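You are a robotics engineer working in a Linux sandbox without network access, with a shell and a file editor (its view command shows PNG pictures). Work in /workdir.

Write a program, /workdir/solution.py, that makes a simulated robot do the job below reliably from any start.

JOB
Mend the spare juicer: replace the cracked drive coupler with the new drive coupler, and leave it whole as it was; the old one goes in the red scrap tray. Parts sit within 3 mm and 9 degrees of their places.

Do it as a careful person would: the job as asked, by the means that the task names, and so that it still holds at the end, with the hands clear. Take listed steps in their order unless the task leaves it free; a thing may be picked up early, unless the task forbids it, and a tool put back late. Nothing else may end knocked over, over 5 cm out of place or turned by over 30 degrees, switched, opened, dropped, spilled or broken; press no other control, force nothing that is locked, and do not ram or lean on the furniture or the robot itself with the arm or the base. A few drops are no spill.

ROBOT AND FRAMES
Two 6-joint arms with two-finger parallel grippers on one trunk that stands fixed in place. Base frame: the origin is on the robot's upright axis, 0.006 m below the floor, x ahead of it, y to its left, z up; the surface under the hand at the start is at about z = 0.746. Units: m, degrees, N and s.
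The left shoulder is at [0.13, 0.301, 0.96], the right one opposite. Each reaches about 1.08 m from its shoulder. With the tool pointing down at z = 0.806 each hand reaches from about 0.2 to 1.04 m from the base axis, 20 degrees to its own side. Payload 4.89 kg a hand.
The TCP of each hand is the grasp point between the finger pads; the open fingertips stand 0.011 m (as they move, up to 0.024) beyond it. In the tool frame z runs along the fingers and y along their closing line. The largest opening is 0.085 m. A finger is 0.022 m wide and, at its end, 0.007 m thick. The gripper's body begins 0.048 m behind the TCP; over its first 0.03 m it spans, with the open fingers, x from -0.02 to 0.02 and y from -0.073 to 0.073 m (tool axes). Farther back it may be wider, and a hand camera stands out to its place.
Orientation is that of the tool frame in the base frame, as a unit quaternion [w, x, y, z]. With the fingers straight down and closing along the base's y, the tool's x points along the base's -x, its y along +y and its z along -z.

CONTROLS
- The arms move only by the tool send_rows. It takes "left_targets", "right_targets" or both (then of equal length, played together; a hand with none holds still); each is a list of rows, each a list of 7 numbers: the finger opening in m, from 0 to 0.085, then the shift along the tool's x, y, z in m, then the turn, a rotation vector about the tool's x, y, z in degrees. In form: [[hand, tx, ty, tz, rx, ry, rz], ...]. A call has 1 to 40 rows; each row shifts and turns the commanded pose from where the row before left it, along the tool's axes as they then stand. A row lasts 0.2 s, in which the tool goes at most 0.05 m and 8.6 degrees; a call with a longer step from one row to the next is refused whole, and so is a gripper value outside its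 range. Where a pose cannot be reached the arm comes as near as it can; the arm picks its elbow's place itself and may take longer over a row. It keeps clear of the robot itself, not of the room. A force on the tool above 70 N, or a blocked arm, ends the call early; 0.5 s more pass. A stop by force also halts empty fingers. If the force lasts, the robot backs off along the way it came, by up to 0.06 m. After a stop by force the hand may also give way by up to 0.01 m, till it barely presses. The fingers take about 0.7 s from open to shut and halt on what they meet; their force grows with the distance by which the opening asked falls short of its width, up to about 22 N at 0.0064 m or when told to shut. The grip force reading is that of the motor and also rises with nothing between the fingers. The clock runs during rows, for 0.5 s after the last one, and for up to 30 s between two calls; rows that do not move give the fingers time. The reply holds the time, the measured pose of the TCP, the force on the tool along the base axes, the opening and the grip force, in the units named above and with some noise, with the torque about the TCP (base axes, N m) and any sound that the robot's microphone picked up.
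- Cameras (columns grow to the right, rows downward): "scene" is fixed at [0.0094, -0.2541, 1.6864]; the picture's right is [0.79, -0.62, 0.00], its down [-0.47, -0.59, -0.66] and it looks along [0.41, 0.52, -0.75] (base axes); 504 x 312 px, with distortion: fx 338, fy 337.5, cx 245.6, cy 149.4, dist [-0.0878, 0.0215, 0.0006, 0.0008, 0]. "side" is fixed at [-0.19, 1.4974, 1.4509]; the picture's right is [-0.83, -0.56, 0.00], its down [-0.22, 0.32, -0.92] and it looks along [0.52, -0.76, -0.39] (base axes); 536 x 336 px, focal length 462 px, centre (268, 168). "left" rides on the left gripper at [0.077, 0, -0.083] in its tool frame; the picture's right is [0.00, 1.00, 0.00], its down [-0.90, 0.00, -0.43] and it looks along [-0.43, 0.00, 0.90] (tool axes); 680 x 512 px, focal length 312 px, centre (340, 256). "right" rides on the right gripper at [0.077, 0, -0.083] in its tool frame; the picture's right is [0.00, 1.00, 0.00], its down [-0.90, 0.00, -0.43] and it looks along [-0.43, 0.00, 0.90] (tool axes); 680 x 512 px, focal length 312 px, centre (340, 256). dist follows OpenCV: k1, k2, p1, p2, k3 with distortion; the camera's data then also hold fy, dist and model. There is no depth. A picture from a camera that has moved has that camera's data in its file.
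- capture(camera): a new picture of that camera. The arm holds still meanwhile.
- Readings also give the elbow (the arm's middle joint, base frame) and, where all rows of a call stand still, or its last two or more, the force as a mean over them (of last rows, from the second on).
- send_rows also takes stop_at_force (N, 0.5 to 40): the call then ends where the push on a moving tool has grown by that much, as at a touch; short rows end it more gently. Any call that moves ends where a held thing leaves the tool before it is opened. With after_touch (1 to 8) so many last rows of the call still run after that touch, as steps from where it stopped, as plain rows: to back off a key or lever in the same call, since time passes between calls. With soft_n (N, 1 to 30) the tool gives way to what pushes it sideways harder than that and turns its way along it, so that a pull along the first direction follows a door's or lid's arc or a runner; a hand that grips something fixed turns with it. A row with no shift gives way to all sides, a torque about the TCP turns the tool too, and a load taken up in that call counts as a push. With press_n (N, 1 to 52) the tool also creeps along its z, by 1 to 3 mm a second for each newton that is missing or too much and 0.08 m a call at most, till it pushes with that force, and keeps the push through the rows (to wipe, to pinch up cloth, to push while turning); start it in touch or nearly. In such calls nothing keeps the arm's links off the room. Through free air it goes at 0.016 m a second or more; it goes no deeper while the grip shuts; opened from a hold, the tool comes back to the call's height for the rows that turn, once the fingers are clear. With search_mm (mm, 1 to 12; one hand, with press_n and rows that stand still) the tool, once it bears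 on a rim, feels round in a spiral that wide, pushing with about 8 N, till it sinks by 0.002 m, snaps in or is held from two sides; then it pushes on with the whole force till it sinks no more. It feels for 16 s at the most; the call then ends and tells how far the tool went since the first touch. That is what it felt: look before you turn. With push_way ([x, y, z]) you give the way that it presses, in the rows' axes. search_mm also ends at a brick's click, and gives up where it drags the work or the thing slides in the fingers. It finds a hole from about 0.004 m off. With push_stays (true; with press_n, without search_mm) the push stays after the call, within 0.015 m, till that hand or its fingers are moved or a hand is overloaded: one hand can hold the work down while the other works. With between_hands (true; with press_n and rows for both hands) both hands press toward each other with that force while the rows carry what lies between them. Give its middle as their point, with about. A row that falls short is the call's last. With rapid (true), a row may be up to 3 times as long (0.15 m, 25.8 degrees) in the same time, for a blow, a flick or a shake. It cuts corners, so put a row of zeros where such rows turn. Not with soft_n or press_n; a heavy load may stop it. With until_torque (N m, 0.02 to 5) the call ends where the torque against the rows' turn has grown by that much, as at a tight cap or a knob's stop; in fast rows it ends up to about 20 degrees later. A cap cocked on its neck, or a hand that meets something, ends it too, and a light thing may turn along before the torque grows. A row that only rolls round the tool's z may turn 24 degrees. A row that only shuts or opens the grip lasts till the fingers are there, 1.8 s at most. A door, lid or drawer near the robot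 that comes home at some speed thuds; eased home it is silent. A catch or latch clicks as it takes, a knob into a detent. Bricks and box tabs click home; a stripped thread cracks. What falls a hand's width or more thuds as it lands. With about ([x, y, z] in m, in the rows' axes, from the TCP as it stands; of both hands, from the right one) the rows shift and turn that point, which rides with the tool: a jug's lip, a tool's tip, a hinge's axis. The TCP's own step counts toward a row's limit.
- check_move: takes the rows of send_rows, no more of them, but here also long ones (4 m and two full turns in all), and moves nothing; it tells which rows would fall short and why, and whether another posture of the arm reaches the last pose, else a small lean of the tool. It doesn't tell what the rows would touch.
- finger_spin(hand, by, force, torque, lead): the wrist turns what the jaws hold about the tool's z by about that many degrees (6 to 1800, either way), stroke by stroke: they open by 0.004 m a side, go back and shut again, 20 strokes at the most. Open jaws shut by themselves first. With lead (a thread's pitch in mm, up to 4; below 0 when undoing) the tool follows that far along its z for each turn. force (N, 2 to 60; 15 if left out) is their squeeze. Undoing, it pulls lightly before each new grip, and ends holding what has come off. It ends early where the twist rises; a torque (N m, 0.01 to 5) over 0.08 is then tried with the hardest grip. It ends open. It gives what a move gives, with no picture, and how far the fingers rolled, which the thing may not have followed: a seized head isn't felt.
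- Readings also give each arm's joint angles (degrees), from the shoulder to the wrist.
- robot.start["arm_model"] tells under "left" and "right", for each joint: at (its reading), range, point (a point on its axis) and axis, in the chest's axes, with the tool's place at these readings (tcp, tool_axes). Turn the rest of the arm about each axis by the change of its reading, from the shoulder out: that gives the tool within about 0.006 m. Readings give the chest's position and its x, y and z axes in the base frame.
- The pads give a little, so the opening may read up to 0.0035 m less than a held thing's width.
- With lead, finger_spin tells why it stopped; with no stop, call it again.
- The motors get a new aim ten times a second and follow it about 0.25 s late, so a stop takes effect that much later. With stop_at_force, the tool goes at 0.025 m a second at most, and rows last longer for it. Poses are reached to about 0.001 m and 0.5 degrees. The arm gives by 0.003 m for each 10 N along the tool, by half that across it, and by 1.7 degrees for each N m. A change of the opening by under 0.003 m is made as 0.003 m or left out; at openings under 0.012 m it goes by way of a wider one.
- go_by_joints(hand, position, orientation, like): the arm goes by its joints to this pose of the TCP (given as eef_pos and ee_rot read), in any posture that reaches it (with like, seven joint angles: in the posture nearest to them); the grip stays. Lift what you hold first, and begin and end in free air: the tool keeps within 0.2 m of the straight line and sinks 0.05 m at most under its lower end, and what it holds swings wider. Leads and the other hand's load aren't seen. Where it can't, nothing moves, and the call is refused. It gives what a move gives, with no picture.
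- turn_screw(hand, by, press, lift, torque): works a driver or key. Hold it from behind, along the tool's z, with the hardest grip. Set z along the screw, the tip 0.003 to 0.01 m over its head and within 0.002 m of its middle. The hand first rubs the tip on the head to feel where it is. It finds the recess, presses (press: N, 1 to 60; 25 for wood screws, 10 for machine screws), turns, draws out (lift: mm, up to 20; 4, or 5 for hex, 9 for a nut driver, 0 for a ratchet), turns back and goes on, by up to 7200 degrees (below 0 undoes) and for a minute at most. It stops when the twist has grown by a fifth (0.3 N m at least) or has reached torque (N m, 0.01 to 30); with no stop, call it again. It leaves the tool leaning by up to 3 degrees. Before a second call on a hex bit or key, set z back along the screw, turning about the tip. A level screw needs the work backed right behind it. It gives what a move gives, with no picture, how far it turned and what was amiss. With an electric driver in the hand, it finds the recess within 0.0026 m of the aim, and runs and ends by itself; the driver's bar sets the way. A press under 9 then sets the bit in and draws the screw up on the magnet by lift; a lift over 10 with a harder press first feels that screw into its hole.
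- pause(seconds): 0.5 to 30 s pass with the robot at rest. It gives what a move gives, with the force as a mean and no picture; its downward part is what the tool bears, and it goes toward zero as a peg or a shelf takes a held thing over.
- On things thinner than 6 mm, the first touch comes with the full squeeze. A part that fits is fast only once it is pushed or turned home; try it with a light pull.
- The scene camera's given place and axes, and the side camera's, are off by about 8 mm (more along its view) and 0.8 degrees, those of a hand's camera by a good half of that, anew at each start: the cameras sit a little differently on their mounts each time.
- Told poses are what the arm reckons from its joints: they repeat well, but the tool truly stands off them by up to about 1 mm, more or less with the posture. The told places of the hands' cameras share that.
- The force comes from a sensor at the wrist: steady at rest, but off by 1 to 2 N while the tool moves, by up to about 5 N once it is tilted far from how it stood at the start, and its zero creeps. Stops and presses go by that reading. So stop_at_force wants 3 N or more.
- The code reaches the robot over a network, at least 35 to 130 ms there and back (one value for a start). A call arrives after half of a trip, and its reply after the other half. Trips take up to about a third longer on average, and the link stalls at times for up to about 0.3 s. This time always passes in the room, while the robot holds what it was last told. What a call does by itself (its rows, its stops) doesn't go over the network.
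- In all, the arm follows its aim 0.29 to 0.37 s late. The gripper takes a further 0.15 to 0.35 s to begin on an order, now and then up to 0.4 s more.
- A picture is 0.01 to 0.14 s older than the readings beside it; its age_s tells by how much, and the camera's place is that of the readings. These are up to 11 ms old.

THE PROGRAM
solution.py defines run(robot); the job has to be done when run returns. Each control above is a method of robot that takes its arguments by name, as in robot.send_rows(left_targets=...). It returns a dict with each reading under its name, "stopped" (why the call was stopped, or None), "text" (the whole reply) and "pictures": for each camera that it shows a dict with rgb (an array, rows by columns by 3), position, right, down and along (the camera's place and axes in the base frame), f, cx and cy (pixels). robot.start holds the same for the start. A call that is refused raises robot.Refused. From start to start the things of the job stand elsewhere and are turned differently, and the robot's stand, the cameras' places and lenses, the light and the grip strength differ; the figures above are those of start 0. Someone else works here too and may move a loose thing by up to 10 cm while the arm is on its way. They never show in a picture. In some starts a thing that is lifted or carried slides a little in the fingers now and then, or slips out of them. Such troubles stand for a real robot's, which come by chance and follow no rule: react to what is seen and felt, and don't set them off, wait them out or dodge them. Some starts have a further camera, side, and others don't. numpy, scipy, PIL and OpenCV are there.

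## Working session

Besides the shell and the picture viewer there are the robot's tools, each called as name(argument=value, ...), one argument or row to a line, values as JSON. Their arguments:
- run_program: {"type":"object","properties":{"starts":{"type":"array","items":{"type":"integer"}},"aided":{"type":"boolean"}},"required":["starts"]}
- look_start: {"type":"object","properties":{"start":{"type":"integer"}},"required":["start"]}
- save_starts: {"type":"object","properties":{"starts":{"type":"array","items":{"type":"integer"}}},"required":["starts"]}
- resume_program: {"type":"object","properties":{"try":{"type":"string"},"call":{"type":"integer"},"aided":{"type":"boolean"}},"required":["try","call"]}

Start 0 reads:
time: 0.0
left_eef_pos: [0.4434, 0.4897, 1.1292]
left_ee_rot: [0.0, 0.0, 1.0, 0.0]
left_force: [0.0, 0.0, 0.0]
left_moment: [0.0, 0.0, 0.0]
left_opening: 0.0852
left_grip_force: 0.1
left_joint angles: [-30.5, -17.3, 0.0, 106.5, 89.2, 90.0, -30.5]
left_elbow: [-0.045, 0.3501, 1.3659]
right_eef_pos: [0.4729, 0.0346, 1.1429]
right_ee_rot: [0.0, 0.0, 1.0, 0.0]
right_force: [0.0, 0.0, 0.0]
right_moment: [0.0, 0.0, 0.0]
right_opening: 0.0852
right_grip_force: 0.0
right_joint angles: [35.2, 14.7, 0.0, 73.2, 88.0, 90.0, 35.2]
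right_elbow: [0.144, -0.3521, 1.3711]
chest position: [-0.0001, -0.0001, 0.9601]
chest axes: [[1.0, -0.0004, 0.0], [0.0004, 1.0, 0.0], [0.0, 0.0, 1.0]]
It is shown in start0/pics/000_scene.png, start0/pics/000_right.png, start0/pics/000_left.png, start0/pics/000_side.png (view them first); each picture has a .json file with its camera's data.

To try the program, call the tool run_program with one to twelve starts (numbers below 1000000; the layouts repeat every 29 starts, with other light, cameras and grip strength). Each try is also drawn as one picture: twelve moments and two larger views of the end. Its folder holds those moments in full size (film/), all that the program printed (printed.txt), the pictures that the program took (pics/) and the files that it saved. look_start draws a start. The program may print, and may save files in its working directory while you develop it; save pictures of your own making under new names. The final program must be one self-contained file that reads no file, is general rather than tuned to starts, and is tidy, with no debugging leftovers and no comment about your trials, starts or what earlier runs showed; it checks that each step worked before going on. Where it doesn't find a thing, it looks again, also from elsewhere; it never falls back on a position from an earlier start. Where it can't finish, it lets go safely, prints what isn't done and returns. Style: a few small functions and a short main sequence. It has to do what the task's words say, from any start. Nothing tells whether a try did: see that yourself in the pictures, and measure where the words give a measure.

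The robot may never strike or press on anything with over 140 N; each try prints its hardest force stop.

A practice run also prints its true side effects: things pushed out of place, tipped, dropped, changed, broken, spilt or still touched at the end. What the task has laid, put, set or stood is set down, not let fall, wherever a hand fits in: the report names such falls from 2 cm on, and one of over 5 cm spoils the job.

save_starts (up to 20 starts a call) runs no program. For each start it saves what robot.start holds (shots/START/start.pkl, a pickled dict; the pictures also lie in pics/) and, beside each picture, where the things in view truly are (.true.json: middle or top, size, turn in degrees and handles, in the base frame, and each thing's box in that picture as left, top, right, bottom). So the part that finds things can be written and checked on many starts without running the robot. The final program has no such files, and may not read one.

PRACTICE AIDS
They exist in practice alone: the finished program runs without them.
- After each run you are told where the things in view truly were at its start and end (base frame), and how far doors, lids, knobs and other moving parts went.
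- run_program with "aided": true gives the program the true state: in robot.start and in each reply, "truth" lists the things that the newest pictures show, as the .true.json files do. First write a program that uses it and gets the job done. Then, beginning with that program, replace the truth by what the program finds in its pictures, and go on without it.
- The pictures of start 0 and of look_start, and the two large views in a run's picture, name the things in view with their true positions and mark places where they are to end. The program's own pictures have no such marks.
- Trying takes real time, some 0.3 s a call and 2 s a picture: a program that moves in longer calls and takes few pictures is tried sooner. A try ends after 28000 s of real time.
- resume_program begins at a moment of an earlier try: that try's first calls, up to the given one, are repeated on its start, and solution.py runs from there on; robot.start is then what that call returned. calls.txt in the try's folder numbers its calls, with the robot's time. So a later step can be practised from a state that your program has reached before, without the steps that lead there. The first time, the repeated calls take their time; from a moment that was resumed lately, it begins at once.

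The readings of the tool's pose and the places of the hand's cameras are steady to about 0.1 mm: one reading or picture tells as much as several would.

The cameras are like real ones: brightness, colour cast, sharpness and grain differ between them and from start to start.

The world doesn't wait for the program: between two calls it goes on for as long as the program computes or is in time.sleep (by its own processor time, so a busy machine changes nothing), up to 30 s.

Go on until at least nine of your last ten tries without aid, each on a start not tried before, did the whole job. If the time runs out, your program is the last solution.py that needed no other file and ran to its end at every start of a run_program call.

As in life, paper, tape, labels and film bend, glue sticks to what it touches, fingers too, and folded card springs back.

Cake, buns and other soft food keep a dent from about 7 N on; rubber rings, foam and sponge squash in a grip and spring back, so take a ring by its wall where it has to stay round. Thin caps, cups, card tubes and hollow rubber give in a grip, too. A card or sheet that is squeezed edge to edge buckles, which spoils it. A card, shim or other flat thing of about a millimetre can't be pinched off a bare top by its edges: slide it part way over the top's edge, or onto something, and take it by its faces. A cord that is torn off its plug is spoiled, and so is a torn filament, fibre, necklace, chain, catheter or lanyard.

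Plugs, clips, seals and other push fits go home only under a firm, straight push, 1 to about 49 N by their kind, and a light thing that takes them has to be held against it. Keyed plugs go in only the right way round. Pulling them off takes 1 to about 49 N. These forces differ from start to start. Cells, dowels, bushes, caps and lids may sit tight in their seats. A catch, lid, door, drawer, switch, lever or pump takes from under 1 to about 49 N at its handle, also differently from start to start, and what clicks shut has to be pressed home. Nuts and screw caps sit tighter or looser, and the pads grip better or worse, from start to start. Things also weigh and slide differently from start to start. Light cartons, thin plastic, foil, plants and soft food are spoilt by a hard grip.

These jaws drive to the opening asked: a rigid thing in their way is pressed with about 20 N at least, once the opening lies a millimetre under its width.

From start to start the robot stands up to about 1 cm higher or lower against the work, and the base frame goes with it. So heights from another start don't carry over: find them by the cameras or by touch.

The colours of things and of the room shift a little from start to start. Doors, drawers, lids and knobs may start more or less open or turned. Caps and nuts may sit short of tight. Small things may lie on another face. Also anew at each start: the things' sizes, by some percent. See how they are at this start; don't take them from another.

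```bash
cd /workdir && ls -laR . | head -50 && cat start0/pics/*.json | head -150
```

```text
.:
total 16
drwxr-xr-x  4 agent agent 4096 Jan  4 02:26 .
drwxr-xr-x 22 root  root  4096 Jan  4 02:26 ..
drwxr-xr-x  2 agent agent 4096 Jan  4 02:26 pics
drwxr-xr-x  3 agent agent 4096 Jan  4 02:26 start0

./pics:
total 8
drwxr-xr-x 2 agent agent 4096 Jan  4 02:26 .
drwxr-xr-x 4 agent agent 4096 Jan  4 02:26 ..

./start0:
total 12
drwxr-xr-x 3 agent agent 4096 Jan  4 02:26 .
drwxr-xr-x 4 agent agent 4096 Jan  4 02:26 ..
drwxr-xr-x 2 agent agent 4096 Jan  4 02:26 pics

./start0/pics:
total 1492
drwxr-xr-x 2 agent agent   4096 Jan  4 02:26 .
drwxr-xr-x 3 agent agent   4096 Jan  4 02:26 ..
-rw-r--r-- 1 agent agent    193 Jan  1  1970 000_left.json
-rw-r--r-- 1 agent agent 470937 Jan  1  1970 000_left.png
-rw-r--r-- 1 agent agent    195 Jan  1  1970 000_right.json
-rw-r--r-- 1 agent agent 468313 Jan  1  1970 000_right.png
-rw-r--r-- 1 agent agent    276 Jan  1  1970 000_scene.json
-rw-r--r-- 1 agent agent 246885 Jan  1  1970 000_scene.png
-rw-r--r-- 1 agent agent    197 Jan  1  1970 000_side.json
-rw-r--r-- 1 agent agent 307824 Jan  1  1970 000_side.png
{"position": [0.3669, 0.4891, 1.2112], "right": [-0.0002, 1.0, 0.0004], "down": [0.9021, -0.0, 0.4316], "along": [0.4316, 0.0004, -0.9021], "f": 311.8, "cx": 340.0, "cy": 256.0, "age_s": 0.106}{"position": [0.3959, 0.0348, 1.2261], "right": [0.0002, 1.0, 0.0002], "down": [0.9022, -0.0003, 0.4315], "along": [0.4315, 0.0002, -0.9022], "f": 311.8, "cx": 340.0, "cy": 256.0, "age_s": 0.101}{"position": [0.0094, -0.2541, 1.6864], "right": [0.7865, -0.6176, 0.0], "down": [-0.4663, -0.5937, -0.6558], "along": [0.405, 0.5158, -0.7549], "f": 338.0, "cx": 245.6, "cy": 149.4, "fy": 337.5, "dist": [-0.0878, 0.0215, 0.0006, 0.0008, 0], "model": "radial",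 "age_s": 0.103}{"position": [-0.19, 1.4974, 1.4509], "right": [-0.8258, -0.564, 0.0], "down": [-0.2188, 0.3203, -0.9217], "along": [0.5198, -0.7611, -0.3879], "f": 461.6, "cx": 268.0, "cy": 168.0, "age_s": 0.098}
```

View /workdir/start0/pics/000_scene.png

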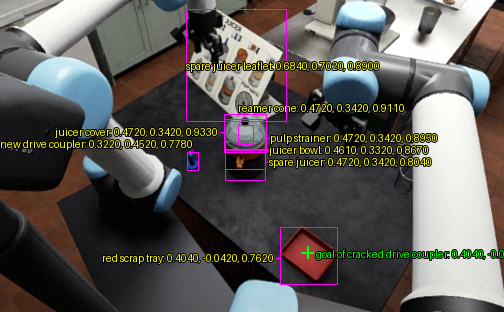

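View /workdir/start0/pics/000_right.png

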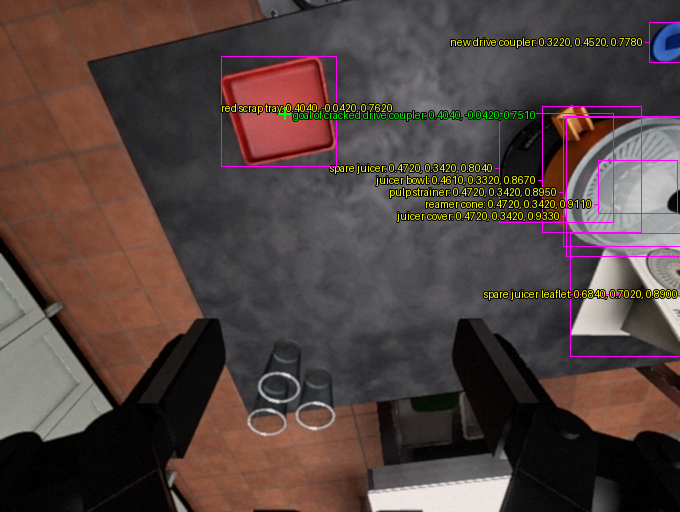

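View /workdir/start0/pics/000_left.png

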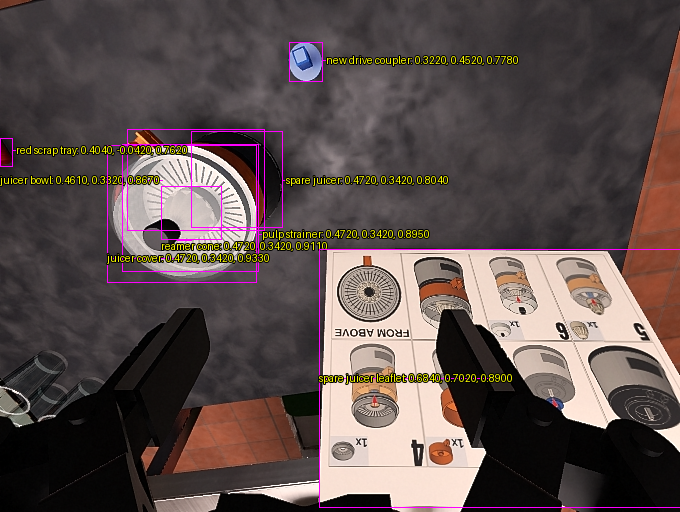

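View /workdir/start0/pics/000_side.png

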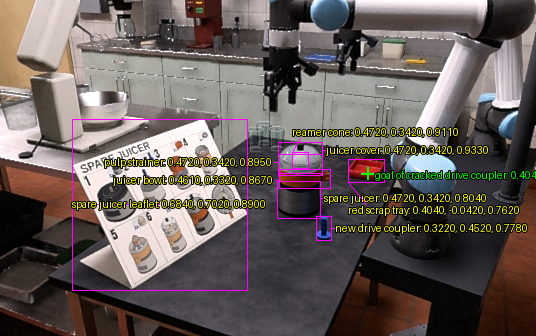

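save_starts(
  starts=[0,1,2,3,4,5,6,7,8,9,10,11,12,13,14,15,16,17,18,19],
)

```text
shots/0: start.pkl, pics/000_scene.true.json, pics/000_right.true.json, pics/000_left.true.json, pics/000_side.true.json
shots/1: start.pkl, pics/000_scene.true.json, pics/000_right.true.json, pics/000_left.true.json, pics/000_side.true.json
shots/2: start.pkl, pics/000_scene.true.json, pics/000_right.true.json, pics/000_left.true.json, pics/000_side.true.json
shots/3: start.pkl, pics/000_scene.true.json, pics/000_right.true.json, pics/000_left.true.json, pics/000_side.true.json
shots/4: start.pkl, pics/000_scene.true.json, pics/000_right.true.json, pics/000_left.true.json, pics/000_side.true.json
shots/5: start.pkl, pics/000_scene.true.json, pics/000_right.true.json, pics/000_left.true.json, pics/000_side.true.json
shots/6: start.pkl, pics/000_scene.true.json, pics/000_right.true.json, pics/000_left.true.json, pics/000_side.true.json
shots/7: start.pkl, pics/000_scene.true.json, pics/000_right.true.json, pics/000_left.true.json, pics/000_side.true.json
shots/8: start.pkl, pics/000_scene.true.json, pics/000_right.true.json, pics/000_left.true.json, pics/000_side.true.json
shots/9: start.pkl, pics/000_scene.true.json, pics/000_right.true.json, pics/000_left.true.json, pics/000_side.true.json
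shots/10: start.pkl, pics/000_scene.true.json, pics/000_right.true.json, pics/000_left.true.json, pics/000_side.true.json
shots/11: start.pkl, pics/000_scene.true.json, pics/000_right.true.json, pics/000_left.true.json, pics/000_side.true.json
shots/12: start.pkl, pics/000_scene.true.json, pics/000_right.true.json, pics/000_left.true.json, pics/000_side.true.json
shots/13: start.pkl, pics/000_scene.true.json, pics/000_right.true.json, pics/000_left.true.json, pics/000_side.true.json
shots/14: start.pkl, pics/000_scene.true.json, pics/000_right.true.json, pics/000_left.true.json, pics/000_side.true.json
shots/15: start.pkl, pics/000_scene.true.json, pics/000_right.true.json, pics/000_left.true.json, pics/000_side.true.json
shots/16: start.pkl, pics/000_scene.true.json, pics/000_right.true.json, pics/000_left.true.json, pics/000_side.true.json
shots/17: start.pkl, pics/000_scene.true.json, pics/000_right.true.json, pics/000_left.true.json, pics/000_side.true.json
shots/18: start.pkl, pics/000_scene.true.json, pics/000_right.true.json, pics/000_left.true.json, pics/000_side.true.json
shots/19: start.pkl, pics/000_scene.true.json, pics/000_right.true.json, pics/000_left.true.json, pics/000_side.true.json
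```

save_starts(
  starts=[20,21,22,23,24,25,26,27,28],
)

```text
shots/20: start.pkl, pics/000_scene.true.json, pics/000_right.true.json, pics/000_left.true.json, pics/000_side.true.json
shots/21: start.pkl, pics/000_scene.true.json, pics/000_right.true.json, pics/000_left.true.json, pics/000_side.true.json
shots/22: start.pkl, pics/000_scene.true.json, pics/000_right.true.json, pics/000_left.true.json, pics/000_side.true.json
shots/23: start.pkl, pics/000_scene.true.json, pics/000_right.true.json, pics/000_left.true.json, pics/000_side.true.json
shots/24: start.pkl, pics/000_scene.true.json, pics/000_right.true.json, pics/000_left.true.json, pics/000_side.true.json
shots/25: start.pkl, pics/000_scene.true.json, pics/000_right.true.json, pics/000_left.true.json, pics/000_side.true.json
shots/26: start.pkl, pics/000_scene.true.json, pics/000_right.true.json, pics/000_left.true.json, pics/000_side.true.json
shots/27: start.pkl, pics/000_scene.true.json, pics/000_right.true.json, pics/000_left.true.json, pics/000_side.true.json
shots/28: start.pkl, pics/000_scene.true.json, pics/000_right.true.json, pics/000_left.true.json, pics/000_side.true.json
```

```bash
cd /workdir && ls shots/0 shots/0/pics && cat shots/0/pics/000_scene.true.json && python3 -c "
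import pickle
d=pickle.load(open('shots/0/start.pkl','rb'))
for k,v in d.items():
    if k!='pictures': print(k,':',v)
for k,v in d['pictures'].items(): print(k,{a:(b if a!='rgb' else b.shape) for a,b in v.items()})
"; nproc; free -g; python3 -c "import cv2,scipy,numpy,sys;print(cv2.__version__,scipy.__version__,numpy.__version__,sys.version)"; pip list 2>/dev/null
```

```text
shots/0:
pics
start.pkl

shots/0/pics:
000_left.json
000_left.png
000_left.true.json
000_right.json
000_right.png
000_right.true.json
000_scene.json
000_scene.png
000_scene.true.json
000_side.json
000_side.png
000_side.true.json
{"time_s": 0.0, "things": [{"name": "spare juicer", "centre": [0.472, 0.342, 0.804], "size": [0.14, 0.14, 0.114], "yaw": -49.0, "tilt": 0, "foot_top_z": [0.746, 0.861], "box": [225, 149, 265, 180]}, {"name": "new drive coupler", "centre": [0.322, 0.452, 0.778], "size": [0.041, 0.041, 0.064], "yaw": 20.0, "tilt": 0, "foot_top_z": [0.746, 0.81], "box": [187, 152, 198, 170]}, {"name": "juicer bowl", "centre": [0.461, 0.332, 0.867], "size": [0.133, 0.162, 0.054], "yaw": -49.0, "tilt": 0, "foot_top_z": [0.84, 0.894], "box": [225, 141, 265, 169]}, {"name": "pulp strainer", "centre": [0.472, 0.342, 0.895], "size": [0.136, 0.136, 0.034], "yaw": -49.0, "tilt": 0, "foot_top_z": [0.878, 0.912], "box": [224, 119, 266, 152]}, {"name": "reamer cone", "centre": [0.472, 0.342, 0.911], "size": [0.051, 0.051, 0.054], "yaw": -49.0, "tilt": 0, "foot_top_z": [0.884, 0.938], "box": [238, 125, 253, 144]}, {"name": "juicer cover", "centre": [0.472, 0.342, 0.933], "size": [0.134, 0.134, 0.071], "yaw": -49.0, "tilt": 0, "foot_top_z": [0.897, 0.968], "box": [224, 114, 266, 150]}, {"name": "scrap tray", "top": [0.404, -0.042, 0.751], "size": [0.123, 0.104], "yaw": -79.0}, {"name": "red scrap tray", "centre":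 [0.404, -0.042, 0.762], "size": [0.129, 0.11, 0.031], "yaw": -79.0, "tilt": 0, "foot_top_z": [0.746, 0.778], "box": [280, 227, 337, 284]}, {"name": "spare juicer leaflet", "centre": [0.684, 0.702, 0.89], "size": [0.453, 0.208, 0.286], "yaw": -90.0, "tilt": 0, "foot_top_z": [0.746, 1.033], "box": [186, 9, 286, 121]}]}stopped : None
text : time: 0.0
left_eef_pos: [0.4434, 0.4897, 1.1292]
left_ee_rot: [0.0, 0.0, 1.0, 0.0]
left_force: [0.0, 0.0, 0.0]
left_moment: [0.0, 0.0, 0.0]
left_opening: 0.0852
left_grip_force: 0.1
left_joint angles: [-30.5, -17.3, 0.0, 106.5, 89.2, 90.0, -30.5]
left_elbow: [-0.045, 0.3501, 1.3659]
right_eef_pos: [0.4729, 0.0346, 1.1429]
right_ee_rot: [0.0, 0.0, 1.0, 0.0]
right_force: [0.0, 0.0, 0.0]
right_moment: [0.0, 0.0, 0.0]
right_opening: 0.0852
right_grip_force: 0.0
right_joint angles: [35.2, 14.7, 0.0, 73.2, 88.0, 90.0, 35.2]
right_elbow: [0.144, -0.3521, 1.3711]
chest position: [-0.0001, -0.0001, 0.9601]
chest axes: [[1.0, -0.0004, 0.0], [0.0004, 1.0, 0.0], [0.0, 0.0, 1.0]]
time : 0.0
left_eef_pos : [0.4434, 0.4897, 1.1292]
left_ee_rot : [0.0, 0.0, 1.0, 0.0]
left_force : [0.0, 0.0, 0.0]
left_moment : [0.0, 0.0, 0.0]
left_opening : 0.0852
left_grip_force : 0.1
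left_joint angles : [-30.5, -17.3, 0.0, 106.5, 89.2, 90.0, -30.5]
left_elbow : [-0.045, 0.3501, 1.3659]
right_eef_pos : [0.4729, 0.0346, 1.1429]
right_ee_rot : [0.0, 0.0, 1.0, 0.0]
right_force : [0.0, 0.0, 0.0]
right_moment : [0.0, 0.0, 0.0]
right_opening : 0.0852
right_grip_force : 0.0
right_joint angles : [35.2, 14.7, 0.0, 73.2, 88.0, 90.0, 35.2]
right_elbow : [0.144, -0.3521, 1.3711]
chest position : [-0.0001, -0.0001, 0.9601]
chest axes : [[1.0, -0.0004, 0.0], [0.0004, 1.0, 0.0], [0.0, 0.0, 1.0]]
arm_model : {'left': {'at': [-30.47, -17.27, 0.0, 106.51, 89.23, 90.0, -30.49], 'range': [[-170.0, 170.0], [-95.0, 112.0], [0.0, 0.0], [2.0, 164.0], [-66.0, 273.0], [-170.0, 170.0], [-175.0, 175.0]], 'point': [[0.06, 0.42, 0.0], [0.13, 0.3011, 0.0], [0.13, 0.3011, 0.0], [-0.0452, 0.35, 0.4058], [0.2926, 0.5487, 0.411], [0.357, 0.4393, 0.411], [0.4432, 0.49, 0.311]], 'axis': [[0.0, 0.0, -1.0], [-0.5071, 0.8619, 0.0], [0.0, 0.0, 0.0], [-0.5071, 0.8619, 0.0], [0.5071, -0.8619, 0.0], [0.8619, 0.5071, -0.0002], [0.0002, 0.0, 1.0]], 'slides': [False, False, False, False, False, False, False], 'tcp': [0.4432, 0.49, 0.169], 'tool_axes': [[-1.0, 0.0004, 0.0002], [0.0004, 1.0, 0.0], [-0.0002, 0.0, -1.0]]}, 'right': {'at': [35.18, 14.73, 0.0, 73.24, 87.96, 90.01, 35.19], 'range': [[-170.0, 170.0], [-95.0, 112.0], [0.0, 0.0], [2.0, 164.0], [-66.0, 273.0], [-170.0, 170.0], [-175.0, 175.0]], 'point': [[0.06, -0.42, 0.0], [-0.0195, -0.3072, 0.0], [-0.0195, -0.3072, 0.0], [0.1443, -0.352, 0.411], [0.4645, -0.1263, 0.4249], [0.3913, -0.0225, 0.4249], [0.4731, 0.0351, 0.3248]], 'axis': [[0.0, 0.0, 1.0], [-0.5761, 0.8173, 0.0], [0.0, 0.0, 0.0], [-0.5761, 0.8173, 0.0], [0.5761, -0.8173, 0.0], [-0.8173, -0.5762, 0.0003], [-0.0002, -0.0003, -1.0]], 'slides': [False, False, False, False, False, False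, False], 'tcp': [0.473, 0.0351, 0.1828], 'tool_axes': [[-1.0, 0.0002, 0.0002], [0.0002, 1.0, -0.0003], [-0.0002, -0.0003, -1.0]]}}
scene {'position': array([ 0.0094, -0.2541,  1.6864]), 'right': array([ 0.7865, -0.6176,  0.    ]), 'down': array([-0.4663, -0.5937, -0.6558]), 'along': array([ 0.405 ,  0.5158, -0.7549]), 'f': 338.0, 'cx': 245.6, 'cy': 149.4, 'fy': 337.5, 'dist': array([-0.0878,  0.0215,  0.0006,  0.0008,  0.    ]), 'model': 'radial', 'age_s': 0.103, 'rgb': (312, 504, 3)}
right {'position': array([0.3959, 0.0348, 1.2261]), 'right': array([2.e-04, 1.e+00, 2.e-04]), 'down': array([ 9.022e-01, -3.000e-04,  4.315e-01]), 'along': array([ 4.315e-01,  2.000e-04, -9.022e-01]), 'f': 311.8, 'cx': 340.0, 'cy': 256.0, 'age_s': 0.101, 'rgb': (512, 680, 3)}
left {'position': array([0.3669, 0.4891, 1.2112]), 'right': array([-2.e-04,  1.e+00,  4.e-04]), 'down': array([ 0.9021, -0.    ,  0.4316]), 'along': array([ 4.316e-01,  4.000e-04, -9.021e-01]), 'f': 311.8, 'cx': 340.0, 'cy': 256.0, 'age_s': 0.106, 'rgb': (512, 680, 3)}
side {'position': array([-0.19  ,  1.4974,  1.4509]), 'right': array([-0.8258, -0.564 ,  0.    ]), 'down': array([-0.2188,  0.3203, -0.9217]), 'along': array([ 0.5198, -0.7611, -0.3879]), 'f': 461.6, 'cx': 268.0, 'cy': 168.0, 'age_s': 0.098, 'rgb': (336, 536, 3)}
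2
               total        used        free      shared  buff/cache   available
Mem:               3           0           3           0           0           3
Swap:              0           0           0
4.12.0 1.16.1 2.3.5 3.13.15 (main, Aug  5 2026, 12:25:43) [GCC 15.3.0]
```

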